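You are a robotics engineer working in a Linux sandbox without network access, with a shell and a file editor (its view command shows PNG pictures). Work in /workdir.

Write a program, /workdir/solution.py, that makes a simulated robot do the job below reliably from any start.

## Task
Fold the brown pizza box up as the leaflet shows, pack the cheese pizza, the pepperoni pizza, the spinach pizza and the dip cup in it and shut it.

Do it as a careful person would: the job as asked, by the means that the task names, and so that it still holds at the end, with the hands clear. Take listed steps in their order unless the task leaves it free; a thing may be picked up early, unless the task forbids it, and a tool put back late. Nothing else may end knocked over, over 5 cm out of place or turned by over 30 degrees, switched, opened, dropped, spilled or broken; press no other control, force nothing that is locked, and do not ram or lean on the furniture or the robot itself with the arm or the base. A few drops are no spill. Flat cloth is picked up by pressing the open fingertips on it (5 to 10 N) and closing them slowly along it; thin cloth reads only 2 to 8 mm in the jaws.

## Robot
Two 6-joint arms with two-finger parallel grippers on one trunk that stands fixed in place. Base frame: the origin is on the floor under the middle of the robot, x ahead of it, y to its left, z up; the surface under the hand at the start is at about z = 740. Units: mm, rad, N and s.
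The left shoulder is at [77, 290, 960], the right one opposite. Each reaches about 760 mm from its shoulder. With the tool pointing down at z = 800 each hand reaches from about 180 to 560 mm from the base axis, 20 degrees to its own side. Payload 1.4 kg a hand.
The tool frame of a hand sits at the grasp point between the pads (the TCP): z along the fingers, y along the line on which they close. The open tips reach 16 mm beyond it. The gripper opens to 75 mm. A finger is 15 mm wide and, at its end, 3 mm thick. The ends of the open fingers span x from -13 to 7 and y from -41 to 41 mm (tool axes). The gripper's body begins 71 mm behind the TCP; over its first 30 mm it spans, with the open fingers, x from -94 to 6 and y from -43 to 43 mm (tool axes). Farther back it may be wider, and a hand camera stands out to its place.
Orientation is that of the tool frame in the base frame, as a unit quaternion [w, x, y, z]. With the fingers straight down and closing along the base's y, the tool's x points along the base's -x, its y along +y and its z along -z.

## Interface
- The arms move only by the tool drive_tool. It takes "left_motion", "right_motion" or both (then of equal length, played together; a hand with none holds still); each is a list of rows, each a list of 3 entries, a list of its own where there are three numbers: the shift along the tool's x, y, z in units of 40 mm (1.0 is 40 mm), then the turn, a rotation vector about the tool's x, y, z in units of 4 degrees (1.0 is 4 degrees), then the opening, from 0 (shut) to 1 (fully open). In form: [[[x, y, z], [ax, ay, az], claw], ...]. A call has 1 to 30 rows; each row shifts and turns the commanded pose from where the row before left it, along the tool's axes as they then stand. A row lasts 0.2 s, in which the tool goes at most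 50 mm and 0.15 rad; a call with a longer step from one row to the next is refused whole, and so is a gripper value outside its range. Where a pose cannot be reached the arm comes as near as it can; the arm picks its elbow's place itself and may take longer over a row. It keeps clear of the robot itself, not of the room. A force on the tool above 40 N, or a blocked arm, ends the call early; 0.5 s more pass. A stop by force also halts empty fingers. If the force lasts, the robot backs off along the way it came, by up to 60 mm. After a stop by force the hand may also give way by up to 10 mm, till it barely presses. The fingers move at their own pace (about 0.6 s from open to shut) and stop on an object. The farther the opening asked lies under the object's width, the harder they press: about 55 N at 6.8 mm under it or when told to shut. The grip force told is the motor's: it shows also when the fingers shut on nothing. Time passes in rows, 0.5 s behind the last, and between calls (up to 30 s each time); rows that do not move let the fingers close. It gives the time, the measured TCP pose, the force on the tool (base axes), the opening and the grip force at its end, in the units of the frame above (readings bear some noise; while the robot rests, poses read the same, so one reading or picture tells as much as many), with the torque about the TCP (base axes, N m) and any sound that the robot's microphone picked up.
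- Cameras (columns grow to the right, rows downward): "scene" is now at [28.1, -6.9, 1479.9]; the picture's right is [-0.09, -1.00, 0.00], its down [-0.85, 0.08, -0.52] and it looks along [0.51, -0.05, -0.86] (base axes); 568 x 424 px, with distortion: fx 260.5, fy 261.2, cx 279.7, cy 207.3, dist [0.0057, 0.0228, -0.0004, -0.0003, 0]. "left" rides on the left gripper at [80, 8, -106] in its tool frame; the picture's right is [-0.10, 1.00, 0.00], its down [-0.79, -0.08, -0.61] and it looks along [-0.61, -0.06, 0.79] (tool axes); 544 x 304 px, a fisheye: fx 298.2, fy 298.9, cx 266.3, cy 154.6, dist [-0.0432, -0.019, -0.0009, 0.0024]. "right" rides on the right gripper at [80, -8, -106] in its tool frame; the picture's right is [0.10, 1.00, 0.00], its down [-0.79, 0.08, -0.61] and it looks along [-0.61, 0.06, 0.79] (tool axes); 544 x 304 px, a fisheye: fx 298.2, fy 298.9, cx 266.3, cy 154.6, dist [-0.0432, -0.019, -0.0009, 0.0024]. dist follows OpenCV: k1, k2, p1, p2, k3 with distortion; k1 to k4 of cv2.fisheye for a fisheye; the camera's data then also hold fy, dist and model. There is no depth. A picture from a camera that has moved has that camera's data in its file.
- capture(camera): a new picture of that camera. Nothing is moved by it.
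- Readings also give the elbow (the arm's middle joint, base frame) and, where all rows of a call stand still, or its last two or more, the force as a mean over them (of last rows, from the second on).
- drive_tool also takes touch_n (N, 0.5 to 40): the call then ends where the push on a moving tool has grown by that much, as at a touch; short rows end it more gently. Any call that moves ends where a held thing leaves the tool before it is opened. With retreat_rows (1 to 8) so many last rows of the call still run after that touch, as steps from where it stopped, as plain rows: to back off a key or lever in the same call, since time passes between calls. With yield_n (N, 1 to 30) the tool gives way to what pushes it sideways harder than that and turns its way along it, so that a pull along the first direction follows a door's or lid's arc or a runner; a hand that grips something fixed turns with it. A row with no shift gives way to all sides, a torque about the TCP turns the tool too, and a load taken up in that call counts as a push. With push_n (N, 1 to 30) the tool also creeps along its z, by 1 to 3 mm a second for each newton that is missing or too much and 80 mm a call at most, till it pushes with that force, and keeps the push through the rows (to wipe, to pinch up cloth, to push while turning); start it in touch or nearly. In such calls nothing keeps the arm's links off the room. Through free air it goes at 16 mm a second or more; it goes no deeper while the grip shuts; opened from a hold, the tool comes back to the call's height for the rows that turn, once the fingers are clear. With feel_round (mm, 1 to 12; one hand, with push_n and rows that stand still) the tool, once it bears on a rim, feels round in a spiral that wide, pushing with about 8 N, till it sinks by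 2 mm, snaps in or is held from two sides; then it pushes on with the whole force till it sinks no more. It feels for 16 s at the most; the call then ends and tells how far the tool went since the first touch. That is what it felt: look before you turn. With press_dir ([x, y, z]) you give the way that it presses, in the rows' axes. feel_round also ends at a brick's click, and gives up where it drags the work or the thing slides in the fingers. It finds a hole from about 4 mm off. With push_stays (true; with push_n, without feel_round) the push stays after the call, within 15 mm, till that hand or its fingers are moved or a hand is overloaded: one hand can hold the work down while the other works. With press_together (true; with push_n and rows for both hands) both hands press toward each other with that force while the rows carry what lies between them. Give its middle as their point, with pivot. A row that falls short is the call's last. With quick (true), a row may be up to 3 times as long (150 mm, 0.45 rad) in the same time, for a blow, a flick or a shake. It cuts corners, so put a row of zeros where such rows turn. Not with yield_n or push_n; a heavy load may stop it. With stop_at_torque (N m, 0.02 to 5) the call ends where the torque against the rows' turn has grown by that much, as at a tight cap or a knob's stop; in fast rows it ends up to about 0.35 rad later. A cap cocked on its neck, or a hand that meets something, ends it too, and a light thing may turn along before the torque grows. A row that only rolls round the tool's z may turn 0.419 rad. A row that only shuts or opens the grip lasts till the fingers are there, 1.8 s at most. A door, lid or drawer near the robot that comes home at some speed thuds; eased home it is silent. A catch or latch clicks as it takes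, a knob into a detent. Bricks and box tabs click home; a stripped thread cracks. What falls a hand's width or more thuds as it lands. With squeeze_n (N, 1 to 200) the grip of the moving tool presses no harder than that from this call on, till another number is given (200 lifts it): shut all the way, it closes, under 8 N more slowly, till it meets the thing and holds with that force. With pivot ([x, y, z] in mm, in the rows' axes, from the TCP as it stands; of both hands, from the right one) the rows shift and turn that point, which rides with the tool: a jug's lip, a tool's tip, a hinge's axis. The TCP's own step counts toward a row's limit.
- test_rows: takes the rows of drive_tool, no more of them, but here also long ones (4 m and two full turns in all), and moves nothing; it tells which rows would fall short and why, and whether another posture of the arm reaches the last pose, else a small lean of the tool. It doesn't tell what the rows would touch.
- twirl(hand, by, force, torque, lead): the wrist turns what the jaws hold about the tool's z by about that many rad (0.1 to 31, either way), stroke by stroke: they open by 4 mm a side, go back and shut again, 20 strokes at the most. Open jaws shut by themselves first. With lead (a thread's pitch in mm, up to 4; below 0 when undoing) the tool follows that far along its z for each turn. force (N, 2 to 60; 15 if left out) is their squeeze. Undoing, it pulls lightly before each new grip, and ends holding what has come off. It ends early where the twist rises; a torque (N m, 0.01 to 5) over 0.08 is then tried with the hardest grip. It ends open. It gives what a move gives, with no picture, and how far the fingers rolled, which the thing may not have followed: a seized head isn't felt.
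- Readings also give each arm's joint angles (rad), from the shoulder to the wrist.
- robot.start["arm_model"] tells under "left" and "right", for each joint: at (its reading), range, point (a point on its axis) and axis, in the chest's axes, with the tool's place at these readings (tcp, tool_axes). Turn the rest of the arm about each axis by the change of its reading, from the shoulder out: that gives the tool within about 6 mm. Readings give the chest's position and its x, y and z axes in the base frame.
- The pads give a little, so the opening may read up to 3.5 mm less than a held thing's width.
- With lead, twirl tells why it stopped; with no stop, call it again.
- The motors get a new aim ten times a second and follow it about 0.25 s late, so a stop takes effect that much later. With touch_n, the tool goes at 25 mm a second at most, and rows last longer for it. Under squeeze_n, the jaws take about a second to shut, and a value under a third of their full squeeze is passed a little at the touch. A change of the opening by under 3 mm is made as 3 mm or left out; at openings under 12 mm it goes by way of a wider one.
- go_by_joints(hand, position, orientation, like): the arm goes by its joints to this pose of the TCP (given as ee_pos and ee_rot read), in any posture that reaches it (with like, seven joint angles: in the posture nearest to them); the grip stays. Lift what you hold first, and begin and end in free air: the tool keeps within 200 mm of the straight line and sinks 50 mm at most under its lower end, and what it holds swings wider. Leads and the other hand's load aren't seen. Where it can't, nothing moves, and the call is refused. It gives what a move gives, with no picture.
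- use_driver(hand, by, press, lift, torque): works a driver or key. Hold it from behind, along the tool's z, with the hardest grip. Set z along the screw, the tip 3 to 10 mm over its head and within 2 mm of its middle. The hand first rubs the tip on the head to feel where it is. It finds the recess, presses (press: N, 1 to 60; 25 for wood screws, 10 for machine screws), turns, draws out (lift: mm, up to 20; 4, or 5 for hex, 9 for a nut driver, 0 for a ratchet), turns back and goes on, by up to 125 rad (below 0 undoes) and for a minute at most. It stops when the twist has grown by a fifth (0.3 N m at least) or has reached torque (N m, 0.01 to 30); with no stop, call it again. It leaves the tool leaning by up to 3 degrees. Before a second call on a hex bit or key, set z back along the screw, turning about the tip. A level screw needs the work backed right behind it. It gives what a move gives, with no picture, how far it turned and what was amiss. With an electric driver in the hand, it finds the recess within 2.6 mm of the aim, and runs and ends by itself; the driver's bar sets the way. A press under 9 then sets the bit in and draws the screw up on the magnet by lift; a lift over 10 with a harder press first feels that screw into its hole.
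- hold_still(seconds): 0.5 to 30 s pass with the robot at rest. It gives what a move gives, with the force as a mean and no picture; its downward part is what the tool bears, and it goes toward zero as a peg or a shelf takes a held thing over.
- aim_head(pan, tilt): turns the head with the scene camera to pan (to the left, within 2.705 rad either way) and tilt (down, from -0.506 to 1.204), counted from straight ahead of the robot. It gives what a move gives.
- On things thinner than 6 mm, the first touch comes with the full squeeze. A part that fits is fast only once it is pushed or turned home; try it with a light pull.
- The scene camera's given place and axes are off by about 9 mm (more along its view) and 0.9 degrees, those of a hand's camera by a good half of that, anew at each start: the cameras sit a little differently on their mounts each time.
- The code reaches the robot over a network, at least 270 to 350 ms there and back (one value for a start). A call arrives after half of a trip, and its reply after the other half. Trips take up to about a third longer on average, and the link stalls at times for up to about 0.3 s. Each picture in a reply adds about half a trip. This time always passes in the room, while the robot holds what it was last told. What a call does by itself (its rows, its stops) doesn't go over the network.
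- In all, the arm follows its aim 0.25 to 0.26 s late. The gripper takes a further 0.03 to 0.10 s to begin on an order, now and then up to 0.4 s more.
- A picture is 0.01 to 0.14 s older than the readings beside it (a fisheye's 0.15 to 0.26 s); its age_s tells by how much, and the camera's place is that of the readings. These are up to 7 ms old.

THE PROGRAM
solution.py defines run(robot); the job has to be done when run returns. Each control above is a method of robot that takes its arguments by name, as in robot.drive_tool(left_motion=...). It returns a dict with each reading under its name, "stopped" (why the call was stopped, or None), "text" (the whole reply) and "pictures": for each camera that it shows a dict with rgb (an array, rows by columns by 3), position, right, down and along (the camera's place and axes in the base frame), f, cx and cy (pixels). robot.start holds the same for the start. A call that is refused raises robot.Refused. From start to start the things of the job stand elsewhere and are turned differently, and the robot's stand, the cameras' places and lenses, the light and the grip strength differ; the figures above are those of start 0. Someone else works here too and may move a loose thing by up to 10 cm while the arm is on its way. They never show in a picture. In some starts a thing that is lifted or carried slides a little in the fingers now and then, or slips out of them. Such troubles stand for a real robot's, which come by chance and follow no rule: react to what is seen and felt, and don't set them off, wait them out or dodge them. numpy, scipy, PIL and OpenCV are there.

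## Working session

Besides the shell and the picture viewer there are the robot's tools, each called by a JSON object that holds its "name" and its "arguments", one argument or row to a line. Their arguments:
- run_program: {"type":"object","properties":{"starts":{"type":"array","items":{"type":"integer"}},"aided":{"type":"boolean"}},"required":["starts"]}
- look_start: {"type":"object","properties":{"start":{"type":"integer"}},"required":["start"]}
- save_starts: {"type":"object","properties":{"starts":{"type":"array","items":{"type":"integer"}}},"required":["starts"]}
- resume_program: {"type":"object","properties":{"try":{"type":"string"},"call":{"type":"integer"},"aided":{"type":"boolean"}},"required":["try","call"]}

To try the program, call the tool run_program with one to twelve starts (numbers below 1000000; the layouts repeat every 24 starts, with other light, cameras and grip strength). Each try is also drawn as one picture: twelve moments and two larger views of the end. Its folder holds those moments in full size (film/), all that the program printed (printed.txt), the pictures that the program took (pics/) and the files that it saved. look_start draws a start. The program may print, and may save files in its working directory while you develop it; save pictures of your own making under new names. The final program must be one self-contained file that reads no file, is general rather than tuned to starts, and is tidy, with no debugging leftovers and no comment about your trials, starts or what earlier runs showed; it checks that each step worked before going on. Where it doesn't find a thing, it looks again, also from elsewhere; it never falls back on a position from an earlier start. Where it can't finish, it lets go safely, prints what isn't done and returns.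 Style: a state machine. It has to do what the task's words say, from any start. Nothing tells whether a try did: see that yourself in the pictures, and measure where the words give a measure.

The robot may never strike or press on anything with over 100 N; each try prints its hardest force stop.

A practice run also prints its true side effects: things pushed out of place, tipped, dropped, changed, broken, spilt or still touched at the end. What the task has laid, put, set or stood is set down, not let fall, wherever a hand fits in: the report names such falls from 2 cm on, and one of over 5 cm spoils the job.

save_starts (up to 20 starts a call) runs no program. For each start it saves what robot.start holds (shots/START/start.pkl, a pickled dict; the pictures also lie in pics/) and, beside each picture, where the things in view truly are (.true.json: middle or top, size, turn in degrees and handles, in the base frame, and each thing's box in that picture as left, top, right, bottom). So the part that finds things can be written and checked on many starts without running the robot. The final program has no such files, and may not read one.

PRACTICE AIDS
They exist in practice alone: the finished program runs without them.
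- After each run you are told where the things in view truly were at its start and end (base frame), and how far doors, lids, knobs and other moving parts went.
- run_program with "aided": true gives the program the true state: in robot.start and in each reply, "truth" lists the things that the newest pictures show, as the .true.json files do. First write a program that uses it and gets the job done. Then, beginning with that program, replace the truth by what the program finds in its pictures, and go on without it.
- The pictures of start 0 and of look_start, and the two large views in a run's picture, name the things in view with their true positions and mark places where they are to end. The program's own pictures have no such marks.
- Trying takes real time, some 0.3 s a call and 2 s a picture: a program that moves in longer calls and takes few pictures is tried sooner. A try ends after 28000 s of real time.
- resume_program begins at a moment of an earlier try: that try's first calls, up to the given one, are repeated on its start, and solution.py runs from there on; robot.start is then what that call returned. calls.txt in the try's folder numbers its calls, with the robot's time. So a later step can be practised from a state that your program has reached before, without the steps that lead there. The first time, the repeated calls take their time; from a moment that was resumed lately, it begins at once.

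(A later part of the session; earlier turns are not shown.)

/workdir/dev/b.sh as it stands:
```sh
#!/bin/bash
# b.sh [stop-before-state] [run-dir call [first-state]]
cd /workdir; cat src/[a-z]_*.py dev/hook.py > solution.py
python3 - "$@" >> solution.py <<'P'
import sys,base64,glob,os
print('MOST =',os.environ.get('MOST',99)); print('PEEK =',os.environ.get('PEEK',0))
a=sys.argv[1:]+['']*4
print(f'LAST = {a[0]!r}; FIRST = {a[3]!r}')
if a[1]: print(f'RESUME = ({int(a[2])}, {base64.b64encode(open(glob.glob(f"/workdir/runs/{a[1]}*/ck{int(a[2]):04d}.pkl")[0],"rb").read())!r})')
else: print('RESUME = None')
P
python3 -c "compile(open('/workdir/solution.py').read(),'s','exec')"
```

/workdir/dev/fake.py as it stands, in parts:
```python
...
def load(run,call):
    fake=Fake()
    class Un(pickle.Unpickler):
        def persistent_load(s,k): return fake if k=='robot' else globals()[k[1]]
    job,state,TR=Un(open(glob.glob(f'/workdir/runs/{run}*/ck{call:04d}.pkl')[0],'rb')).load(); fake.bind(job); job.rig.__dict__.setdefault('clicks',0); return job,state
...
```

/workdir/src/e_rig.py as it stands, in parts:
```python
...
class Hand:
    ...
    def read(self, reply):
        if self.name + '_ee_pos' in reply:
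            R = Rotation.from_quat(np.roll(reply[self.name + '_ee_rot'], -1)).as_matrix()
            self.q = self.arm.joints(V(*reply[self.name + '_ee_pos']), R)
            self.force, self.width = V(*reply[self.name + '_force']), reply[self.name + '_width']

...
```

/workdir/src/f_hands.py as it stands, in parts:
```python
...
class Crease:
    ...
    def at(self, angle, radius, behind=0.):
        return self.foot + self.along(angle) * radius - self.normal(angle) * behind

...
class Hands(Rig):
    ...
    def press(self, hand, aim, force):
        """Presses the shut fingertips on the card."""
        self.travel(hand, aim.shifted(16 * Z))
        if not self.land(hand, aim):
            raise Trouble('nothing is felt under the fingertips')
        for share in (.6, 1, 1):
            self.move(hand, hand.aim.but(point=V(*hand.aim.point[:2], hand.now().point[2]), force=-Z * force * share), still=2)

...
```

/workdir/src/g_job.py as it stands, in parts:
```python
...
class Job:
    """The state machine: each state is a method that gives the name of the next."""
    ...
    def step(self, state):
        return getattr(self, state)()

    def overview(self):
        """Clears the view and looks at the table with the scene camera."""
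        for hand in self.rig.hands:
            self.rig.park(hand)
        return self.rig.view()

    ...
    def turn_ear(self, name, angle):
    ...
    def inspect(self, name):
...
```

```bash
cd /workdir; cat src/f_hands.py
```

```text
# ---------------------------------------------------------------- what the hands do

def leanings(tilts, ways=8, rolls=8):
    """Tool axes that lean from plumb by each of these tilts, all ways round and in all rolls, and the tilt of each."""
    circle = lambda n: rot(Z, np.arange(n) * 360 / n)[:, :, 0]
    pairs = [(rot(axis, tilt) @ plumb(way), tilt) for tilt in tilts for axis in circle(ways if tilt else 1) for way in circle(rolls)]
    return tuple(np.array(part) for part in zip(*pairs))


class Crease:
    """The crease of a panel, across from a point of its free edge."""
    SPRING = .04     # N mm for each degree that it is bent from its rest and each mm of its length

    def __init__(self, box, name, spot):
        _, at, out, _ = PANELS[name]
        flat = box.folded({name: 0})
        self.name, self.width = name, (spot - at) @ out
        self.foot = flat.place(name, spot - out * self.width)
        self.out, self.up = flat.ways(name)
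        self.length = np.ptp(PANELS[name][3] @ np.cross(out, Z)[:2])
        self.rest = box.angles[name]

    def along(self, angle):
        return self.out * np.cos(np.radians(angle)) + self.up * np.sin(np.radians(angle))

    def normal(self, angle):
        return self.along(angle + 90)

    def at(self, angle, radius, behind=0.):
        return self.foot + self.along(angle) * radius - self.normal(angle) * behind

    def moment(self, angle):
        """What it takes to bend it so far: it springs, and beyond a limit it also takes a set."""
        return self.SPRING * self.length * np.clip(angle - self.rest, 0, .4 * angle + 7)

    def scoop(self, sign, lean, end, hangs):
        """Strokes by which the outer finger of the open hand takes a panel up and bends it over. A panel that lies on the table is
        first pried up by friction on its edge, so that the finger can get under it."""
        def aim(angle, under, push, shift=0 * Z, bears=1):
            grip = np.interp(angle, (55, 100), (1, .45))
            tip = V(4, 37.5 * grip * sign, 16)
            point = self.at(angle, self.width) - np.interp(angle, (35, 90), (under, 12)) * Z
            point = point if angle < 90 else self.at(angle, self.width - 12, 1.5)
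            force = self.normal(angle) * self.moment(angle) / np.interp(angle, (75, 90), (self.width, self.width - 12))
            force = force - np.interp(angle, (30, 85), (push, 0)) * self.along(angle) + np.interp(angle, (45, 80), (5, 0)) * Z
            force = force * bears if point[2] > TABLE + .5 or hangs else V(*force[:2] * bears, -7)
            return Aim(point + shift, rot(self.out, lean) @ plumb(self.out, sign * Y, tip), grip, tip, force)

        strokes, start = [], max(self.rest, 0)
        if start < 6 and not hangs:
            strokes = [[aim(0, 1.5, 0, 8 * self.out, 0)], [aim(0, 1.5, 15)], [aim(angle, 1.5, 15) for angle in range(5, 31, 5)],
                       [aim(28, 1.5, 0, shift * self.out, 0) for shift in (3, 13)]]
            start = 9
        under = 8 if hangs else min(1.5 + self.width * np.sin(np.radians(start)), 12)
        arc = [aim(angle, under, 7) for angle in np.arange(end, start + 2, -6)[::-1]]
        back = np.linspace(end, .6 * end - 18, 6)
        return [*strokes, [aim(start, under, 0, (8 + start / 10) * self.out, 0)], [aim(start, under, 7)], arc[:len(arc) // 3], arc[len(arc) // 3:],
                [aim(angle, 12, 0, bears=max(1 - k / 3, 0)) for k, angle in enumerate(back)] + [aim(back[-1], 12, 0, 5 * self.out + 25 * Z, 0)]]

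    def roll(self, sign, lean, end, rest):
        """Strokes by which a hand pinches an upright ear from above and rolls it round its crease."""
        down = np.cross(self.out, self.up) * -np.sign(np.cross(self.out, self.up)[2])

        def aim(angle, grip=0.):
            return Aim(self.at(angle, 38) + 19 * down, rot(self.normal(angle), lean) @ frame(down, sign * self.along(angle)), grip)

        return [[aim(self.rest, .45)], [aim(self.rest)], [aim(angle) for angle in np.linspace(self.rest, end, 20)[1:]],
                [aim(angle) for angle in np.linspace(end, rest, 8)] + [aim(rest, .3), aim(rest, .3).shifted(-35 * down)]]


class Front(Crease):
    """The front wall, the wall top and the inner wall, which roll up together. The curl is the sum of the upper two creases."""
    INNER = 44.2

    def __init__(self, box, x):
        super().__init__(box, 'front wall', V(x, -144.5, 0))
        self.curl = box.angles['wall top'] + box.angles['inner wall']

    def touch(self, wall, curl, radius, behind=0.):
        """A point of the inner wall, and the force there that holds all three creases so."""
        top = 3.5 * self.along(wall + np.clip(curl - 10, curl / 2, 96))
        knee = self.at(wall, self.width) + top
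        point = knee + top + radius * self.along(wall + curl) - behind * self.normal(wall + curl)
        levers = np.cross(np.cross(self.out, self.up), [point - self.foot, point - knee])
        moments = self.moment(wall), np.interp(curl - self.curl, (0, 24, 100), (0, 170, 250))
        return point, levers.T @ np.linalg.solve(levers @ levers.T + 30 * np.eye(2), moments)

    def scoop(self, sign, lean):
        """Strokes by which the outer finger of the open hand pries the edge up, gets under it and bends all three creases."""
        def aim(wall, curl, under, push, shift=0 * Z, bears=1):
            grip = np.interp(wall + curl, (70, 130), (1, .45))
            tip = V(4, 37.5 * grip * sign, 16)
            point, force = self.touch(wall, curl, self.INNER) if wall + curl < 90 else self.touch(wall, curl, self.INNER - 12, 1.5)
            force = force - np.interp(wall, (20, 50), (push, 0)) * unit(point - self.foot) + np.interp(wall, (30, 55), (5, 0)) * Z
            point = point - np.interp(wall + curl, (40, 89, 90), (under, max(under, 12 * (under > 2)), 0)) * Z
            force = force * bears if point[2] > TABLE + .5 else V(*force[:2] * bears, -7)
            return Aim(point + shift, rot(self.out, lean) @ plumb(self.out, sign * Y, tip), grip, tip, force)

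        strokes, wall, curl = [], self.rest, self.curl
        if wall < 5:
            beside, grasp = aim(0, 0, 1.5, 0, 8 * self.out, 0), [aim(0, 0, 1.5, 11)]
            pry = lambda *pairs: [aim(0, 0, 1.5, 7)] + [aim(a, .9 * a, 1.5, push) for a, push in pairs]
            strokes = [[beside], grasp, pry((2, 5), (4, 5), (7, 5), (4, 4), (2, 2)) + [aim(1, 1, 1.5, 0, 3 * self.out, 0), beside], grasp,
                       pry(*((a, 5) for a in (2, 4, 7, 10, 14, 18, 22, 26, 30)), (22, 3), (15, 1)) + [aim(12, 8, 1.5, 0, 6 * self.out, 0)]]
            wall, curl = 8, 2
        way = [(a, np.interp(a, (wall, 45, 90), (curl, max(curl, 36), 66))) for a in np.arange(90, wall + 2, -5)[::-1]] + [(90, c) for c in range(72, 103, 6)]
        arc = [aim(a, c, 12, 2) for a, c in way]
        back = [aim(a, c, 12, 0, bears=max(1 - k / 4, 0)) for k, (a, c) in enumerate(np.linspace(way[-1], (45, 42), 7))]
        return [*strokes, [aim(wall, curl, 12, 0, 9 * self.out, 0)], [aim(wall, curl, 12, 3)], arc[:5], arc[5:-6], arc[-6:], back + [back[-1].shifted(8 * self.out + 25 * Z)]]

    def tuck(self, sign, lean):
        """Strokes by which one finger curls the inner wall over and down, while the other comes to bear on the front wall's top.
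        The jaws shut aslant, which lifts the inner wall, so that its tabs slide over the floor and do not jam."""
        corner = self.at(90, self.width + .5, 1.5)

        def aim(wall, curl, behind=1.5):
            point, force = self.touch(wall, curl, 33, behind)
            R = rot(np.cross(Z, self.out), -np.interp(curl, (80, 130), (0, 17))) @ rot(self.out, lean) @ plumb(np.cross(self.out, Z) * sign)
            grip = (54 if curl <= 90 else (point - corner) @ R[:, 1] * sign + np.interp(curl, (115, 145), (14, 0))) / 75
            tip = V(4, (37.5 * grip + np.interp(wall + curl, (150, 180), (3, 0))) * sign, 16)
            force = force if curl < 100 else -np.interp(curl, (120, 145), (1, 4)) * self.out - np.interp(curl, (125, 145), (8, 13)) * Z
            return Aim(point, R, grip, tip, force)

        way = [(a, np.interp(a, (self.rest, 90), (self.curl, max(self.curl, 78)))) for a in np.linspace(self.rest, 90, 9)]
        last = aim(90, 155).by_tip(TIPS).but(force=-4 * self.out - 6 * Z, squeeze=45)
        shut = last.shifted(7 * sign * -last.R[:, 1], grip=0., force=-5 * self.out - 12 * Z)
        seated = shut.shifted(4 * self.out + Z, R=rot(np.cross(self.out, Z), 10) @ shut.R, force=-3 * self.out - 18 * Z)
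        away = seated.but(grip=.5, force=0 * Z)
        return [[aim(*way[0], 14).but(force=0 * Z)], [aim(*pair) for pair in way], [aim(90, c) for c in range(int(way[-1][1]) + 6, 121, 6)],
                [aim(90, c) for c in range(125, 156, 5)], [last, last.towards(shut, .5)] + [shut] * 8, [seated] * 4,
                [seated.but(squeeze=13)] * 6, [seated.but(squeeze=8)] * 6, [away] * 3 + [away.shifted(-38 * away.R[:, 2])]]


class Hands(Rig):
    """Looks, presses and folds."""
    AXES, TILTS = leanings((0, 15, 30, 42, 54))

    def stances(self, hand, points, costs, panels, avoid=None, limit=50., grip=0.):
        """The cost and the aim of the best way for the fingertips to stand on one of the points, clear of the panels' balls
        and of the balls to avoid. Open fingers both stand."""
        level = abs(self.AXES[:, 2, 1]) * grip < .01
        R, tilts = self.AXES[level], self.TILTS[level]
        q = hand.joints(points[:, None], R, TIPS).reshape(-1, 6)
        cost = (costs[:, None] + (tilts / 30) ** 2).ravel() + np.maximum(22 - slack(q), 0) / 8
        order = np.argsort(cost)[:(slack(q) > 6).sum()]
        best = limit, None
        for part in np.array_split(order, len(order) // 200 + 1):
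            if not len(part) or cost[part[0]] > best[0]:
                break
            gaps = self.clearance(hand, q[part], grip, panels) + 2
            if avoid is not None:
                gaps = np.minimum(gaps, gap(hand.balls(q[part], grip, GUARD), avoid) - 14)
            total = cost[part] + np.where(gaps > 2, np.maximum(20 - gaps, 0) / 8, np.inf)
            point, axes = divmod(part[total.argmin()], len(R))
            best = min(best, (total.min(), Aim(points[point], R[axes], grip)), key=lambda pair: pair[0])
        return best

    def land(self, hand, aim, depth=15.):
        """Comes down on the surface that lies about at the aim. Tells whether it is there."""
        self.move(hand, aim.shifted(5 * Z), speed=10)
        free = hand.force[2]
        for down in np.arange(1, depth, 1.7):
            self.move(hand, aim.shifted(-down * Z), speed=3)
            if hand.force[2] > np.clip(free + 3, 4.5, 6):
                self.felt(hand, aim.point[2] - .5)
                return True
        return False

    def press(self, hand, aim, force):
        """Presses the shut fingertips on the card."""
        self.travel(hand, aim.shifted(16 * Z))
        if not self.land(hand, aim):
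            raise Trouble('nothing is felt under the fingertips')
        for share in (.6, 1, 1):
            self.move(hand, hand.aim.but(point=V(*hand.aim.point[:2], hand.now().point[2]), force=-Z * force * share), still=2)

    def let_up(self, *hands):
        """Ends a press without dragging the card."""
        self.follow({hand: [hand.aim.shifted(4 * Z, force=0 * Z), hand.aim.shifted(30 * Z, force=0 * Z)] for hand in hands}, speed=9)

    def work(self, hand, aims, **options):
        """Takes a hand through its aims while the other, which presses the card down, bears against it.
        The level part of each force is turned toward that other hand, so that the box does not swing round."""
        holder = self.other(hand)
        press, plans = holder.aim.force[2] * Z, {hand: [], holder: []}
        for aim in aims:
            level, toward = aim.force * [1, 1, 0], unit((holder.aim.point - aim.point) * [1, 1, 0])
            if not holder.aim.grip and level @ toward > .8 * norm(level) > 0:
                level = toward * (level @ level) / (level @ toward)
            plans[hand].append(aim.but(force=level + aim.force[2] * Z))
            plans[holder].append(holder.aim.but(force=press - .6 * level))
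        self.follow(plans, **options)

    def viewpoints(self, hand, targets, distances):
        """Aims from which the hand's camera sees one of the targets just ahead of the open fingers, and their joints."""
        R = self.AXES[self.TILTS < 45][:, None, None]
        offset = hand.mount[0] - TIPS + V(-.44, 0, .9) * V(*distances)[:, None]
        points = np.array(targets)[:, None] - apply(R, offset)
        R = np.broadcast_to(R, (*points.shape, 3)).reshape(-1, 3, 3)
        points = points.reshape(-1, 3)
        q, other = hand.joints(points, R, TIPS), self.other(hand)
        good = np.flatnonzero((slack(q) > 8) & (points[:, 2] > TABLE + 75))
        good = good[(self.clearance(hand, q[good], 1, self.box.balls()) > 25)
                    & (gap(hand.balls(q[good], 1, GUARD), other.balls(other.sent, other.aim.grip, GUARD)) > 25)]
        return [Aim(points[i], R[i], 1.) for i in good], q[good]

    def look_from(self, hand, aim):
        self.travel(hand, aim)
        self.move(hand, aim, still=2)
        return self.view(hand)

    def calibrate(self, hand, looks=6):
        """Looks at the flat blank from the postures that tell most about the arm's errors."""
        first, shifts, good = 12 * self.hands.index(hand), [], 0
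        aims, q = self.viewpoints(hand, [self.box.at(x, y) for x in (-50, 50) for y in (-110, 0, 120, 250)], (230, 290))
        for _ in range(looks + 4):
            doubt = self.doubt[first:first + 6, first:first + 6]
            turns = np.array([hand.arm.jacobian(joints, aim.point) for joints, aim in zip(q, aims)]) * np.repeat([1 / 70, 3], 3)[:, None]
            gain = np.linalg.slogdet(np.eye(6) + turns @ doubt @ turns.transpose(0, 2, 1))[1] - .25 * abs(q - hand.q).max(1)
            choice = gain.argmax()
            view = self.look_from(hand, aims.pop(choice))
            q = np.delete(q, choice, 0)
            shift = hand.camera_shift(view)
            if shift is not None:
                shifts.append(shift)
                hand.shift = np.median(shifts, 0)
                hand.place_camera(view)
            good += self.fit(view)
            if good == looks:
                return
        raise Trouble(f'the {hand.name} camera does not find the blank')

    def drag(self, goal, spots):
        """Slides the box to the goal with both hands pressed on it, each on one of its flat spots."""
        box, stance, avoid = self.box, {}, None
        way = [box.moved(*(box.centre + (goal.centre - box.centre) * share)[:2], box.yaw + (goal.yaw - box.yaw) * share)
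               for share in np.linspace(0, 1, 7)]
        for hand, flat in zip(self.hands[::-box.lid_side], spots):
            ends = np.array([[end.at(x, y, CARD) for x, y in flat] for end in (box, goal)])
            reach = norm((ends - hand.arm.base)[..., :2])
            costs = np.maximum(reach - 430, 0).sum(0) / 40 + np.where(ends[..., 0].min(0) < self.table_edge + 20, 99, 0)
            _, aim = self.stances(hand, ends[0], costs, box.balls(), avoid)
            if aim is None:
                raise Trouble('no place to press on the box')
            spot = (aim.point - box.centre) @ box.axes
            stance[hand] = spot, aim
            avoid = hand.sweep([aim.but(point=step.at(*spot)) for step in way])
        for hand, (_, aim) in stance.items():
            self.press(hand, aim, 10)
        plans = {}
        for hand, (spot, _) in stance.items():
            points = [hand.aim.point + step.at(*spot) - box.at(*spot) for step in way]
            pulls = 4.3 * unit(np.gradient(points, axis=0))
            plans[hand] = [hand.aim.but(point=point, force=pull - 10 * Z) for point, pull in zip(points, pulls)]
        self.box = goal
        self.unsettle(10, 2.5)
        self.follow(plans, speed=8, still=2)
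        for _ in range(2):
            lags = {hand: (aims[-1].point - hand.now().point) * [1, 1, 0] for hand, aims in plans.items()}
            self.follow({hand: [hand.aim.shifted(lag + 4 * unit(lag))] for hand, lag in lags.items()}, speed=6, still=2)
        self.follow({hand: [hand.aim.but(point=hand.now().point, force=-10 * Z)] for hand in plans}, speed=8)
        self.let_up(*self.hands)

    def brace(self, worker, aims, spots, boxes, limit, grip):
        """The cost and the aim of the best press for the other hand while the worker goes through its aims.
        Shut fingertips have to stand in the line of the push."""
        points = np.array([self.box.at(x, y, CARD) for x, y in spots])
        start = max(aims, key=lambda aim: norm(aim.force[:2]))
        off_line = np.degrees(np.arccos(np.clip(unit((points - start.point)[:, :2]) @ unit(start.force[:2]), -1, 1))) * (not grip)
        costs = (off_line / 16) ** 2 + norm(points - start.point) / 150
        costs[(points[:, 0] < self.table_edge + 15 + 35 * grip) | (off_line > 33)] = np.inf
        panels = np.concatenate([box.balls()[0] for box in boxes]), 2.
        return self.stances(self.other(worker), points, costs, panels, worker.sweep(aims), limit, grip)

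    def strain(self, hand, aims):
        """How awkward these aims are for a hand; endless where it cannot go through them."""
        q = np.array([hand.joints(aim.point, aim.R, aim.tip) for aim in aims])
        if slack(q).min() < 2 or min(slack(hand.command(aim)) for aim in aims) < -3:
            return np.inf
        room = min(self.clearance(hand, joints, aim.grip) for joints, aim in zip(q, aims))
        return np.inf if room < -1 else max(20 - slack(q).min(), 0) / 8 + max(6 - room, 0) / 4

    def team(self, options, spots, boxes, grip=0.):
        """Of the options (cost, hand, parts of its aims), the best together with a press of the other hand on one of the spots."""
        best = 20., None
        options = [(cost + self.strain(hand, sum(parts, [])[::2]), hand, parts) for cost, hand, parts in options]
        for cost, hand, parts in sorted(options, key=lambda option: option[0])[:16]:
            if cost + 1 < best[0]:
                aims = sum((part[::-3] for part in parts), [parts[0][0], parts[0][0].shifted(25 * Z)])
                more, stance = self.brace(hand, aims, spots, boxes, best[0] - cost, grip)
                if stance:
                    best = cost + more, (hand, parts, stance)
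        if best[1] is None:
            raise Trouble('the two hands find no room')
        hand, parts, stance = best[1]
        say('team', round(best[0], 1), hand.name, (parts[0][0].point - self.box.centre) @ self.box.axes, parts[0][0].R[:, 2].round(2).tolist(), 'holder', (stance.point - self.box.centre) @ self.box.axes, stance.R[:, 2].round(2).tolist())
        return best[1]

    def leans(self, hand, point):
        """Turns that tilt the tool outward, to reach farther, each with its cost."""
        axis = np.cross(unit((point - hand.arm.base) * [1, 1, 0]), Z)
        return [((tilt / 12) ** 2, rot(axis, tilt)) for tilt in (0, 10, 20)]

    def bend(self, hand, strokes, stance, press, dwell):
        """One hand presses the card down; the other makes its strokes on a panel, and dwells before the last, which lets it go."""
        holder, first, offset = self.other(hand), strokes[0][0].but(force=0 * Z), 0 * Z
        self.park(hand)
        self.press(holder, stance, press)
        self.travel(hand, first.shifted(22 * Z))
        if strokes[0][0].force[2] < 0 and self.land(hand, first):
            offset = (hand.now(first.tip).point[2] - TABLE) * Z
        for stroke in strokes[:-1]:
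            self.work(hand, [aim.shifted(offset) for aim in stroke], speed=5, squeeze_n=stroke[-1].squeeze)
            if PEEK: self.view(hand); show('stroke')
            if (hand.now(hand.aim.tip).point - hand.aim.point) @ unit(hand.aim.force) > 20 and hand.aim.point[2] > TABLE + 25:
                self.work(hand, [hand.aim.but(force=0 * Z)], speed=10)
                raise Trouble('the finger has slipped off the card')
        if not PEEK: self.view(hand); show('over')
        self.wait(dwell)
        self.work(hand, strokes[-1], speed=10, squeeze_n=strokes[-1][-1].squeeze)
        self.park(hand)
        self.let_up(holder)
        self.unsettle(3, 1)
```

```bash
cd /workdir; cat src/g_job.py; cat src/d_vision.py
```

```text
# ---------------------------------------------------------------- the job

class Job:
    """The state machine: each state is a method that gives the name of the next."""

    def __init__(self, robot):
        self.rig = Hands(robot)

    def step(self, state):
        return getattr(self, state)()

    def overview(self):
        """Clears the view and looks at the table with the scene camera."""
        for hand in self.rig.hands:
            self.rig.park(hand)
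        return self.rig.view()

    def survey(self):
        rig = self.rig
        for hand in rig.hands:
            rig.park(hand, afresh=True)
        view = rig.view()
        rig.box = Plan(view).search([Box(450, -84 * side, yaw, side) for side in (1, -1) for yaw in range(-48, 49, 3)], 400)
        rig.unsettle(30, 4)
        if not rig.fit(view):
            raise Trouble('the blank is not found')
        plan = Plan(view)
        rig.table_edge, rig.leaflet_edge = plan.table_edge(), plan.leaflet_edge()
        return 'calibrate'

    def calibrate(self):
        for hand in self.rig.hands:
            self.rig.calibrate(hand)
            self.rig.park(hand)
        return 'centre'

    def centre(self):
        rig = self.rig
        view = self.overview()
        if not rig.fit(view):
            raise Trouble('the blank is not found')
        plan, box = Plan(view), rig.box
        rig.table_edge = plan.table_edge()
        room = plan.room(box, rig.table_edge)
        goals = [box.moved(x, y, 0) for x in range(365, 426, 5) for y in range(-200, 201, 6)]

        def cost(goal):
            way = [box.moved(*(box.centre + (goal.centre - box.centre) * share)[:2], box.yaw * (1 - share)) for share in (.33, .67, 1)]
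            gaps = [sample(room, plan.cells(step.centre + Box.POINT @ step.axes.T)[None, :, ::-1]).min() for step in way]
            return (abs(goal.centre[0] - 395) + abs(goal.centre[1] + 84 * box.lid_side) / 2
                    + 6 * max(23 - abs(goal.centre[0] - rig.table_edge - 133), 0) + 4 * max(45 - gaps[-1], 0) + 20 * max(10 - min(gaps), 0))
        goal = min(goals, key=cost)
        if cost(box) < cost(goal) + 20 and abs(box.yaw) < 3:
            return 'sides'
        rig.drag(goal, [[(x, y) for x in range(-70, 71, 20) for y in rows] for rows in ((-70, -40), (230, 260))])
        return 'centre'

    def raise_panel(self, name, edges, spots, angle):
        """Takes a panel up at one of these points of its edge and bends it over, while the other hand presses on one of the spots."""
        rig = self.rig
        creases = [Crease(rig.box, name, V(*edge, 0)) for edge in edges]
        options = [(abs(lean) / 12, hand, crease.scoop(sign, lean, angle, crease.at(0, crease.width + 10)[0] < rig.table_edge))
                   for hand in rig.hands for crease in creases for lean in (0, -14, 14) for sign in (1, -1)]
        team = rig.team(options, spots, [rig.box.folded({name: a}) for a in (45, 90, angle)])
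        rig.bend(*team, press=22, dwell=15)
        rig.box.angles[name] = .66 * (angle - 11)

    def turn_ear(self, name, angle):
        rig = self.rig
        toward = PANELS[name][2][1]
        crease = Crease(rig.box, name, V(138 * np.sign(PANELS[name][3][0, 0]), 127 * toward, 0))
        options = [((lean / 20) ** 2, hand, crease.roll(sign, lean, angle, .66 * (angle - 11))) for hand in rig.hands
                   for lean in (0, -12, 12, -24, 24) for sign in (1, -1)]
        spots = [(x, -toward * y) for x in range(-40, 41, 20) for y in range(0, 81, 20)]
        team = rig.team(options, spots, [rig.box.folded({name: a}) for a in (90, angle)], grip=.8)
        rig.bend(*team, press=16, dwell=15)
        rig.box.angles[name] = .66 * (angle - 11)

    def inspect(self, name):
        rig = self.rig
        for hand in rig.hands:
            aims, q = rig.viewpoints(hand, [rig.box.at(0, 0, 30), rig.box.place(name, V(*PANELS[name][3].mean(0), 0))], (250,))
            rig.look_from(hand, max(aims, key=lambda aim: -(aim.R @ hand.mount[1])[2, 2])); show('rest')
            rig.park(hand)
        self.overview()
        rig.box.angles.update(true_angles(self, False))
        rig.box = rig.box.moved(*true_pose(self) + V(-2.8, 1.4, 0))

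    def sides(self):
        for name, sign in (('far side', 1), ('near side', -1)):
            if self.rig.box.angles[name] < 76:
                self.raise_panel(name, [(140 * sign, y) for y in (-60, -30, 0, 30, 60)], [(x * sign, y) for x in range(-35, 26, 15) for y in range(-80, 81, 20)], 135)
                self.inspect(name)
                return 'sides'
        return 'front_ears'

    def front_ears(self):
        for name in ('far front ear', 'near front ear'):
            if self.rig.box.angles[name] < 60:
                self.turn_ear(name, 150)
                self.inspect(name)
                return 'front_ears'
        return 'front'

    def front(self):
        rig = self.rig
        angles = rig.box.angles
        fronts = [Front(rig.box, x) for x in (0, -15, 15)]
        spots = [(x, y) for x in range(-40, 41, 20) for y in range(-10, 61, 14)]
        boxes = [rig.box.folded({'front wall': 90, 'wall top': a, 'inner wall': a}) for a in (30, 50)]
        if sum(angles[name] for name in ('front wall', 'wall top', 'inner wall')) < 85:
            options = [(abs(lean) / 12 + k / 2, hand, front.scoop(sign, lean)) for hand in rig.hands for k, front in enumerate(fronts) for lean in (0, -14, 14) for sign in (1, -1)]
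            rig.bend(*rig.team(options, spots, boxes, grip=.8), press=18, dwell=10)
            angles.update({'front wall': 52, 'wall top': 47, 'inner wall': 2})
            self.inspect('front wall')
            return 'front'
        options = [(abs(lean) / 12 + k / 2, hand, front.tuck(sign, lean)) for hand in rig.hands for k, front in enumerate(fronts) for lean in (0, -14, 14) for sign in (1, -1)]
        spots = [(x, y) for x in range(-40, 41, 20) for y in (60, 80, 120, 160)]
        rig.bend(*rig.team(options, spots, boxes, grip=.8), press=20, dwell=1)
        angles.update({'front wall': 90, 'wall top': 90, 'inner wall': 90})
        self.inspect('front wall')
        say('clicks', rig.clicks)
        return 'seat'

    def seat(self):
        """Presses the inner wall right down, with the open fingertips a little askew so that one is sure to meet its top."""
        rig = self.rig
        aims = [(hand, Aim(rig.box.at(0, -90.5, 52), rot(Z, 5) @ plumb(way * rig.box.axes[:, 1]), .8)) for hand in rig.hands for way in (1, -1)]
        hand, aim = min(aims, key=lambda pair: rig.strain(pair[0], pair[1:]) + norm(pair[1].point - pair[0].arm.base) / 100)
        rig.press(hand, aim, 24)
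        rig.view(hand); show('pressed')
        rig.let_up(hand)
        self.inspect('front wall')
        return 'back_ears'


# ---------------------------------------------------------------- pictures

def sample(image, uv):
    uv = np.asarray(uv, np.float32)
    return cv2.remap(image, uv[..., 0], uv[..., 1], cv2.INTER_LINEAR, borderMode=cv2.BORDER_REPLICATE)


class View:
    """A picture with its camera's place and lens."""

    def __init__(self, picture):
        self.rgb = picture['rgb']
        self.p = V(*picture['position'])
        self.R = Rotation.from_matrix(np.c_[picture['right'], picture['down'], picture['along']]).as_matrix()
        self.f, self.c = V(picture['f'], picture.get('fy', picture['f'])), V(picture['cx'], picture['cy'])
        self.dist, self.fisheye = V(*picture.get('dist', [0] * 5)), picture.get('model') == 'fisheye'
        rgb = cv2.GaussianBlur(self.rgb.astype(np.float32), (0, 0), .7) + 6
        self.light = np.log(rgb.mean(2))
        self.brown = np.log(rgb[..., 0] / rgb[..., 1])
        black = ((rgb.max(2) < 81) & (np.ptp(rgb, axis=2) < 14)).astype(np.uint8)
        self.hidden = cv2.dilate(cv2.morphologyEx(black, cv2.MORPH_OPEN, np.ones((4, 4))), np.ones((7, 7))).astype(np.float32)

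    def pixels(self, points):
        """Pixels of points given in the camera's axes."""
        k, xy = self.dist, points[..., :2]
        if self.fisheye:
            r = norm(xy) + 1e-9
            angle = np.minimum(np.arctan2(r, points[..., 2]), 1.45)
            return xy * (angle * np.polyval([*k[3::-1], 1], angle ** 2) / r)[..., None] * self.f + self.c
        xy = xy / np.maximum(points[..., 2:], 1e-3)
        r2 = (xy ** 2).sum(-1)[..., None]
        slant = 2 * xy * (xy @ k[3:1:-1])[..., None] + r2 * k[3:1:-1]
        return (xy * np.polyval([k[4], k[1], k[0], 1], r2) + slant) * self.f + self.c

    def project(self, points):
        return self.pixels((points - self.p) @ self.R)

    def rays(self, uv):
        K = V([self.f[0], 0, self.c[0]], [0, self.f[1], self.c[1]], [0, 0, 1])
        undo = cv2.fisheye.undistortPoints if self.fisheye else cv2.undistortPoints
        xy = undo(np.asarray(uv, float).reshape(-1, 1, 2), K, self.dist[:4] if self.fisheye else self.dist)[:, 0]
        return unit(np.c_[xy, np.ones(len(xy))]) @ self.R.T

    def shows(self, points, margin=4):
        uv = self.project(points)
        ahead = unit(points - self.p) @ self.R[:, 2] > .3
        return ahead & (uv > margin).all(-1) & (uv < V(*self.rgb.shape[1::-1]) - 1 - margin).all(-1)

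    def outline(self, box):
        """The box's cut edges in view: their indices, which face bounds each, pixels, outward normals in the picture,
        and whether card lies behind them."""
        index = np.flatnonzero(box.CUT)
        point, along, out, normal = (part[index] for part in box.rim())
        ray = unit(point - self.p)
        away = unit(np.cross(along, ray))
        away *= np.sign((away * out).sum(1))[:, None]
        face = np.sign((away * normal).sum(1)) * CARD / 2
        point = point + normal * face[:, None]
        uv = self.project(point)
        across = unit(self.project(point + along) - uv)[:, ::-1] * [1, -1]
        across *= np.sign((across * (self.project(point + away) - uv)).sum(1))[:, None]
        before, behind = box.hits(self.p, point), box.hits(self.p, point + 5 * away)
        own = np.arange(len(index)), box.OWNER[index]
        before[own] = behind[own] = np.inf
        seen = (before.min(1) > .985) & self.shows(point) & (abs((along * ray).sum(1)) < .95) & (sample(self.hidden, uv[None])[0] == 0)
        return index[seen], face[seen], uv[seen], across[seen], np.isfinite(behind).any(1)[seen]

    def steps(self, uv, across, reach):
        """How far along each normal the step from card to table lies, and whether there is one."""
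        offsets = np.arange(-reach - 2, reach + 2.1, .5)
        line = uv[:, None] + across[:, None] * offsets[:, None]
        brown, offsets = sample(self.brown, line), offsets[4:-4]
        step = (brown[:, :-8] - brown[:, 8:]) * (sample(self.hidden, line[:, 4:-4]) == 0) * (brown[:, :-8] > 0)
        best = (step * (1 - .3 * (offsets / reach) ** 2)).argmax(1)
        top = step[np.arange(len(best)), best]
        weight = np.maximum(step - .6 * top[:, None], 0) * (abs(offsets - offsets[best][:, None]) < 3)
        return (weight * offsets).sum(1) / (weight.sum(1) + 1e-9), (top > .2) & (best > 0) & (best < len(offsets) - 1)

    def register(self, box, doubt, free=(), skip=(), reaches=(32, 20, 12, 7, 4, 3)):
        """Moves the camera, within the covariance doubt (mm, degrees), and the free creases till the box's outline lies on the
        picture's. Gives the share of the outline that does, the camera's move and the doubt that is left."""
        p0, R0, move = self.p, self.R, np.zeros(6)
        prior = np.diag(np.r_[np.zeros(6), [1 / 10 ** 2] * len(free)])
        prior[:6, :6] = np.linalg.inv(doubt)
        for reach in reaches:
            index, face, uv, across, backed = self.outline(box)
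            keep = ~backed & ~np.isin(box.OWNER[index], [NAMES.index(name) for name in skip])
            if keep.sum() < 20:
                return 0., move, doubt
            index, face, uv, across = index[keep], face[keep], uv[keep], across[keep]
            offset, found = self.steps(uv, across, reach)
            goal = uv + across * offset[:, None]

            def points(box):
                point, _, _, normal = box.rim()
                return point[index] + normal[index] * face[:, None]

            def miss(point, p, R):
                return ((self.pixels((point - p) @ R) - goal) * across).sum(1)

            for scale in np.maximum(reach * V(.6, .3, .2, .12), .5):
                point = points(box)
                error = miss(point, self.p, self.R)
                J = np.c_[(*(miss(point, self.p + axis, self.R) - error for axis in np.eye(3)),
                           *(10 * (miss(point, self.p, rot(axis, .1) @ self.R) - error) for axis in np.eye(3)),
                           *(5 * (miss(points(box.folded({name: box.angles[name] + .2})), self.p, self.R) - error) for name in free))]
                weight = found / (1 + (error / scale) ** 2) ** 2 / (4 * scale ** 2)
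                known = J.T @ (J * weight[:, None]) + prior
                change = -np.linalg.solve(known, J.T @ (weight * error) + prior[:, :6] @ move)
                move = move + change[:6]
                self.p, self.R = p0 + move[:3], rotmat(np.radians(move[3:])) @ R0
                for name, turn in zip(free, change[6:]):
                    box.angles[name] += turn
        return (found & (abs(error) < 1.2)).mean(), move, np.linalg.inv(known)[:6, :6]

    def camera_shift(self, p, R):
        """How far (tool axes) a hand's camera sits from its given place, from the open fingers' tips in its picture."""
        tips, seen = p + V([6, -39.5, 16], [6, 39.5, 16]) @ R.T, []
        for u, v in self.project(tips).round().astype(int):
            crop = cv2.resize(self.rgb[v - 22:v + 30, u - 26:u + 26].max(2), None, fx=4, fy=4, interpolation=cv2.INTER_CUBIC)
            finger, ground = np.percentile(crop[-40:], 8), np.percentile(crop[:100], 30)
            if ground - finger < 35:
                return None
            _, label, stats, _ = cv2.connectedComponentsWithStats((crop < .55 * finger + .45 * ground).astype(np.uint8))
            rows, columns = np.nonzero(label == 1 + stats[1:, cv2.CC_STAT_AREA].argmax())
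            apex = columns[rows < rows.min() + 10]
            if rows.min() < 8 or np.ptp(apex) > 44:
                return None
            seen.append((u - 26.5 + (apex.mean() + .5) / 4, v - 22.5 + rows.min() / 4))
        across = [np.eye(3) - np.outer(ray, ray) for ray in self.rays(seen)]
        return R.T @ (np.linalg.solve(sum(across), sum(A @ tip for A, tip in zip(across, tips))) - self.p)


class Plan:
    """The table from above, as a picture shows it."""
    CELL = 4.
    CORNER = V(100, -860)
    GRID = np.stack(np.meshgrid(np.arange(100, 1000, CELL), np.arange(-860, 860, CELL), [TABLE], indexing='ij'), -1)[:, :, 0]

    def __init__(self, view):
        self.view = view
        uv = view.project(self.GRID)
        self.rgb = sample(view.rgb, uv).astype(np.float32) + 6
        red, green, blue = np.moveaxis(np.log(self.rgb), -1, 0)
        self.green = (green - red > .12) & (green - blue > .05)
        self.card = (red - green > .06) & (red - blue > .3)

    def cells(self, points):
        """Row and column of points, with fractions."""
        return (points[..., :2] - self.CORNER) / self.CELL

    def shadow(self, box):
        """The cells that the box covers in the picture."""
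        mask, eye = np.zeros(self.green.shape, np.uint8), self.view.p
        for (R, origin), (*_, corners) in zip(box.frames(), PANELS.values()):
            ray = origin + corners @ R[:, :2].T - eye
            ground = eye + ray * (TABLE - eye[2]) / ray[:, 2:]
            cv2.fillPoly(mask, [(self.cells(ground)[:, ::-1] * 8).round().astype(np.int32)], 1, shift=3)
        return mask

    def search(self, boxes, span):
        """Of these boxes, each shifted by up to span, the one that best fits the card on the table."""
        evidence, n, best = self.card.astype(np.float32) - self.green, int(span / self.CELL), (-np.inf, None)
        for box in boxes:
            inside = self.shadow(box)
            pattern = (inside - 1.5 * (cv2.dilate(inside, np.ones((9, 9))) - inside)).astype(np.float32)
            x, y, w, h = cv2.boundingRect((pattern != 0).astype(np.uint8))
            score = cv2.matchTemplate(np.pad(evidence, n)[y:y + h + 2 * n, x:x + w + 2 * n], pattern[y:y + h, x:x + w], cv2.TM_CCORR)
            shift = (V(*np.unravel_index(score.argmax(), score.shape)) - n) * self.CELL
            best = max(best, (score.max(), box.moved(*(box.centre[:2] + shift), box.yaw)), key=lambda pair: pair[0])
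        return best[1]

    def table_edge(self):
        """The x of the table top's near edge."""
        bright = self.rgb[..., 1] > .7 * np.percentile(self.rgb[..., 1][self.green], 30)
        top = cv2.morphologyEx((self.green & bright).astype(np.uint8), cv2.MORPH_OPEN, np.ones((3, 9)))[:, abs(self.GRID[0, :, 1]) < 520]
        return self.CORNER[0] + (np.percentile(top.argmax(0)[top.any(0)], 30) - .5) * self.CELL

    def leaflet_edge(self):
        """The least x of the leaflet's foot."""
        white = (np.ptp(self.rgb, axis=2) < .3 * self.rgb.max(2)) & ~self.green & (self.GRID[..., 0] > 540) & (abs(self.GRID[..., 1]) < 300)
        white &= self.rgb[..., 1] > np.median(self.rgb[..., 1][self.green])
        white = cv2.morphologyEx(white.astype(np.uint8), cv2.MORPH_OPEN, np.ones((3, 3)))
        _, _, stats, _ = cv2.connectedComponentsWithStats(white)
        rows = stats[1:, cv2.CC_STAT_TOP][stats[1:, cv2.CC_STAT_AREA] > 400]
        return self.CORNER[0] + self.CELL * rows.min(initial=len(white))

    def room(self, box, edge):
        """For each cell, the distance to the nearest thing on the table other than the box."""
        things = ~self.green & (cv2.dilate(self.shadow(box), np.ones((5, 5))) == 0) & (self.GRID[..., 0] > edge + 12)
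        things = cv2.morphologyEx(things.astype(np.uint8), cv2.MORPH_OPEN, np.ones((4, 4)))
        return cv2.distanceTransform(1 - things, cv2.DIST_L2, 5) * self.CELL
```

```bash
cd /workdir; cat dev/fake.py; cat /tmp/t.py; cat dev/off.py; ls runs | tail -8; ls runs/048_start4 | head -50
```

```text
exec(open('/workdir/dev/off.py').read())
import io
class Fake:
    """Kinematic stand-in: goes where it is told."""
    def __init__(s): s.n=0; s.t=0; s.start=start(4); s.job=None; s.worst=99
    def bind(s,job):
        s.job=job; s.pose={h.name:h.arm.pose(h.sent) for h in job.rig.hands}; s.grip={h.name:h.aim.grip for h in job.rig.hands}
    def reply(s):
        r={'stopped':None,'text':'','clock':s.t}
        for h in s.job.rig.hands:
            p,R=s.pose[h.name]; r[h.name+'_ee_pos']=p; r[h.name+'_ee_rot']=np.roll(Rotation.from_matrix(R).as_quat(),1); r[h.name+'_width']=max(75*s.grip[h.name],2.5)
            pt,Rt=h.true_pose(h.arm.joints(p,R)); low=min((pt+Rt@V(2,y*s.grip[h.name],16))[2] for y in (-37.5,37.5)); r[h.name+'_force']=[0,0,8 if low<742 else 0]
        return r
    def drive_tool(s,**k):
        s.n+=1; n=max(len(v) for a,v in k.items() if a.endswith('_motion')); s.t+=.2*n+.85
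        for i in range(n):
            for h in HANDS:
                if h+'_motion' in k:
                    d,w,g=k[h+'_motion'][i]; p,R=s.pose[h]; assert norm(V(*d))*40<=50 and norm(np.radians(V(*w)*4))<=.15,(d,w)
                    s.pose[h]=(p+R@V(*d)*40,R@rotmat(np.radians(V(*w)*4))); s.grip[h]=g
            b=[h.balls(h.arm.joints(*s.pose[h.name]),s.grip[h.name],GUARD) for h in s.job.rig.hands]; g=gap(*b)
            if g<9: print('   guard',s.n,i,round(g))
        return s.reply()
    def hold_still(s,seconds): s.n+=1; s.t+=seconds; return s.reply()
    def go_by_joints(s,hand,position,orientation): s.n+=1; return s.reply()
def load(run,call):
    fake=Fake()
    class Un(pickle.Unpickler):
        def persistent_load(s,k): return fake if k=='robot' else globals()[k[1]]
    job,state,TR=Un(open(glob.glob(f'/workdir/runs/{run}*/ck{call:04d}.pkl')[0],'rb')).load(); fake.bind(job); job.rig.__dict__.setdefault('clicks',0); return job,state
def say(*a): print(*a)
def show(*a): pass
Rig.view=lambda s,h=None: None
_now=Hand.now
Hand.now=lambda s,tip=TIPS,grip=None: s.aim.by_tip(tip).but(force=0*Z) if hasattr(s,'aim') else _now(s,tip,grip)
Rig.felt=lambda *a: None
PEEK=0
exec(open('/workdir/dev/fake.py').read())
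job,state=load('042',257)
def insp(s,name): s.overview()
Job.inspect=insp
t=time.time()
while state!='back_ears': state=job.step(state); print(state,job.rig.robot.t,job.rig.robot.n,time.time()-t)
import json, glob, pickle, time, os
from PIL import Image
for f in sorted(glob.glob('/workdir/src/[a-z]_*.py')): exec(open(f).read())
np.set_printoptions(precision=1, suppress=True, linewidth=200)
def loadpic(f):
    d=json.load(open(f.replace('.png','.json'))); d['rgb']=np.array(Image.open(f).convert('RGB')); return d
def start(s): return pickle.load(open(f'/workdir/shots/{s}/start.pkl','rb'))
def truth(s):
    th={}
    for c in ['scene','left','right']:
        for t in json.load(open(f'/workdir/shots/{s}/pics/000_{c}.true.json'))['things']: th[t['name']]=t
    return th
def truebox(t):
    y=t['yaw']; return Box(*t['centre'][:2],y,1) if abs(y)<90 else Box(*t['centre'][:2],y%360-180,-1)
def draw(v,box,sc=2):
    im=cv2.resize(v.rgb,None,fx=sc,fy=sc,interpolation=cv2.INTER_CUBIC); idx,face,uv,n,backed=v.outline(box)
    for p,k in zip(uv,backed): cv2.circle(im,(int((p[0]+.5)*sc),int((p[1]+.5)*sc)),1,(0,255,255) if k else (255,0,255),-1)
    return im
def tile(ims,cols,f='/tmp/m.png'):
    ims=list(ims); h=max(i.shape[0] for i in ims); w=max(i.shape[1] for i in ims); W=np.zeros((h*((len(ims)+cols-1)//cols),w*cols,3),np.uint8)
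    for k,i in enumerate(ims): W[k//cols*h:k//cols*h+i.shape[0],k%cols*w:k%cols*w+i.shape[1]]=i
    Image.fromarray(W).save(f)
042_start4
043_start4
044_start4
045_start4
046_start4
047_start4
048_start4
049_start4
calls.txt
ck0294.pkl
ck0315.pkl
detail.txt
film
film.png
pics
printed.txt
solution.py
view0267.pkl
view0269.pkl
view0271.pkl
view0273.pkl
view0275.pkl
view0277.pkl
view0279.pkl
view0281.pkl
view0288.pkl
view0292.pkl
view0294.pkl
view0304.pkl
view0308.pkl
view0313.pkl
view0315.pkl
```

View /workdir/start0/pics/000_scene.png

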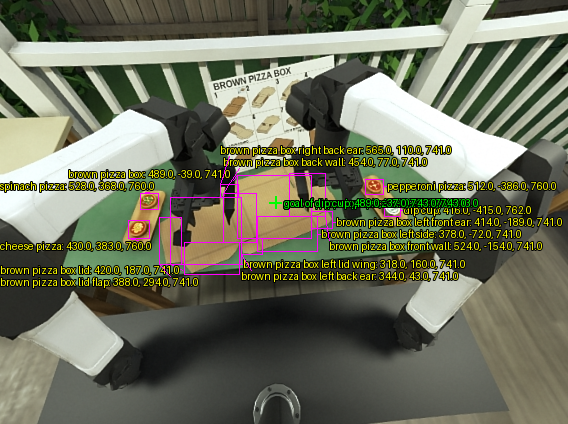

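```bash
cd /workdir; python3 - <<'E'
import re
s=open('src/g_job.py').read()
s=s.replace("rig.press(hand, aim, 24)","rig.press(hand, aim, 30)").replace("rig.box.at(0, -90.5, 52)","rig.box.at(0, -91.5, 52)")
s=s.replace("""        spots = [(x, -toward * y) for x in range(-40, 41, 20) for y in range(0, 81, 20)]
""","""        spots = [(x, y) for x in range(-40, 41, 20) for y in ((0, 20, 40, 60, 80) if toward < 0 else (-50, -30, 200, 230, 260, 290))]
""")
s+='''
    def back_ears(self):
        for name in ('far back ear', 'near back ear'):
            if self.rig.box.angles[name] < 60:
                self.turn_ear(name, 150)
                self.inspect(name)
                return 'back_ears'
        return 'wings'
'''
open('src/g_job.py','w').write(s)
E
cat > /tmp/t.py <<'E'
exec(open('/workdir/dev/fake.py').read())
job,state=load('048',315)
def insp(s,name): s.overview()
Job.inspect=insp
t=time.time()
while state!='wings': state=job.step(state); print(state,job.rig.robot.t,job.rig.robot.n,time.time()-t)
E
python3 /tmp/t.py
```

```text
team 4.4 left [101.2 129.7  29. ] [0.0, 0.0, -1.0] holder [-40. -50.   3.] [-0.0, 0.49, -0.87]
back_ears 64.4 17 1.3897807598114014
team 2.3 right [-100.2  130.    29. ] [-0.0, -0.0, -1.0] holder [  0. 290.   3.] [-0.27, 0.0, -0.96]
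back_ears 126.75000000000001 33 2.3729894161224365
wings 126.75000000000001 33 2.373016357421875
```

```bash
cd /workdir; dev/b.sh wings 048 315 seat; tail -3 solution.py | cut -c1-200
```

```text
PEEK = 0
LAST = 'wings'; FIRST = 'seat'
RESUME = (315, b'gASVMUEAAAAAAACMA2Nsc5SMA0pvYpSGlFEpgZR9lIwDcmlnlGgAjAVIYW5kc5SGlFEpgZR9lCiMBXJvYm90lGgKUYwFaGFuZHOUXZQoaACMBEhhbmSUhpRRKYGUfZQojARuYW1llIwEbGVmdJSMA2FybZRoAIwDQXJtlIaUUSmBlH2UKIwEc2l
```

{"name": "resume_program", "arguments": {
  "try": "048_start4",
  "call": 315,
  "aided": true
}}

```text
start 4: the program ran to its end; ended at 1038 s after 76 calls; force stops 0; side effects: none; picture: runs/050_start4/film.png
truly, at the start (base frame, mm): brown pizza box middle [466.0, -72.0, 741.0], turned 5.0 degrees; cheese pizza middle [469.0, 381.0, 760.0], turned -53.0 degrees; brown pizza box inside top [466.0, -70.0, 743.0], turned 5.0 degrees; pepperoni pizza middle [594.0, -483.0, 760.0], turned 113.0 degrees; spinach pizza middle [548.0, 441.0, 760.0], turned 27.0 degrees; dip cup middle [498.0, -454.0, 762.0], turned 73.0 degrees; brown pizza box left front ear middle [362.0, -204.0, 741.0], turned to -0.0 degrees (shut 90.0, open 0.0); brown pizza box left side middle [351.0, -82.0, 741.0], turned to 0.0 degrees (shut 90.0, open 0.0); brown pizza box front wall middle [477.0, -192.0, 741.0], turned to -0.0 degrees (shut 90.0, open 0.0); brown pizza box wall top middle [479.0, -219.0, 741.0], turned to -0.0 degrees (shut 90.0, open 0.0); brown pizza box inner wall middle [482.0, -246.0, 741.0], turned to 0.0 degrees (shut 90.0, open 0.0); brown pizza box left back ear middle [340.0, 37.0, 741.0], turned to 0.0 degrees (shut 90.0, open 0.0); brown pizza box right front ear middle [592.0, -183.0,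 741.0], turned to -0.0 degrees (shut 90.0, open 0.0); brown pizza box back wall middle [454.0, 49.0, 741.0], turned to -0.0 degrees (shut 90.0, open 0.0); brown pizza box right side middle [581.0, -61.0, 741.0], turned to 0.0 degrees (shut 90.0, open 0.0); brown pizza box lid flap middle [433.0, 274.0, 741.0], turned to 0.0 degrees (shut 90.0, open 0.0)
truly, at the end (base frame, mm): brown pizza box middle [397.0, -89.0, 742.0], turned 2.0 degrees; cheese pizza middle [469.0, 381.0, 760.0], turned -53.0 degrees; brown pizza box inside top [397.0, -88.0, 743.0], turned 2.0 degrees; pepperoni pizza middle [594.0, -483.0, 760.0], turned 113.0 degrees; spinach pizza middle [548.0, 441.0, 760.0], turned 27.0 degrees; dip cup middle [498.0, -454.0, 762.0], turned 73.0 degrees; serving board middle [508.0, 411.0, 746.0], turned -53.0 degrees; serving board middle [546.0, -468.0, 746.0], turned 73.0 degrees; brown pizza box lid flap middle [387.0, 258.0, 742.0], turned to 0.0 degrees (shut 90.0, open 0.0); brown pizza box left front ear middle [337.0, -184.0, 766.0], turned to 89.6 degrees (shut 90.0, open 0.0); brown pizza box wall top middle [400.0, -183.0, 790.0], turned to 82.0 degrees (shut 90.0, open 0.0); brown pizza box front wall middle [400.0, -186.0, 766.0], turned to 89.5 degrees (shut 90.0, open 0.0); brown pizza box inner wall middle [399.0, -179.0, 767.0], turned to 97.0 degrees (shut 90.0, open 0.0); brown pizza box left lid wing middle [284.0, 147.0, 742.0], turned to 0.1 degrees (shut 90.0, open 0.0)
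truly, parts that move: brown pizza box left front ear turns from 90 (shut) to 0 (open) degrees: -0 at the start, -0 to 89.6 on the way, 89.6 at the end; brown pizza box left side turns from 90 (shut) to 0 (open) degrees: 0 at the start, 0 to 90.1 on the way, 89.5 at the end; brown pizza box front wall turns from 90 (shut) to 0 (open) degrees: -0 at the start, -0 to 89.5 on the way, 89.5 at the end; brown pizza box wall top turns from 90 (shut) to 0 (open) degrees: -0 at the start, -0 to 82 on the way, 82 at the end; brown pizza box inner wall turns from 90 (shut) to 0 (open) degrees: 0 at the start, 0 to 98.9 on the way, 97 at the end; brown pizza box left back ear turns from 90 (shut) to 0 (open) degrees: 0 at the start, -13.3 to 149.6 on the way, 89.5 at the end; brown pizza box right front ear turns from 90 (shut) to 0 (open) degrees: -0 at the start, -0 to 89.6 on the way, 89.6 at the end; brown pizza box back wall turns from 90 (shut) to 0 (open) degrees: -0 at the start, -0 to 0.1 on the way, -0 at the end
#326 pressed TRUE [399. -90.   2.] 0 {'wall top': 80, 'front wall': 90, 'inner wall': 98, 'near side': 90, 'near back ear': -13, 'far side': 90, 'far back ear': -15}
#330 rest TRUE [399. -90.   2.] 0 {'wall top': 82}
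#335 rest TRUE [399. -90.   2.] 0 {}
#337 == next back_ears t=857.5
#337 team 4.4 left [101.2 129.7  29. ] [0.0, 0.0, -1.0] holder [-40. -50.   3.] [-0.0, 0.49, -0.87]
#351 over TRUE [399. -90.   2.] 0 {'far front ear': 90, 'far back ear': 141}
#358 rest TRUE [399. -90.   2.] 0 {'far back ear': 85}
#363 rest TRUE [399. -90.   2.] 0 {}
#365 == next back_ears t=951.7
#365 team 2.3 right [-100.4  130.    29. ] [0.01, 0.0, -1.0] holder [  0. 290.   3.] [-0.27, 0.0, -0.96]
#378 over TRUE [397. -89.   2.] 0 {'near back ear': 149}
#385 rest TRUE [397. -89.   2.] 0 {'near front ear': 90, 'near back ear': 90}
#389 rest TRUE [397. -89.   2.] 0 {}
#391 == next back_ears t=1037.0
#391 == next wings t=1037.0
```

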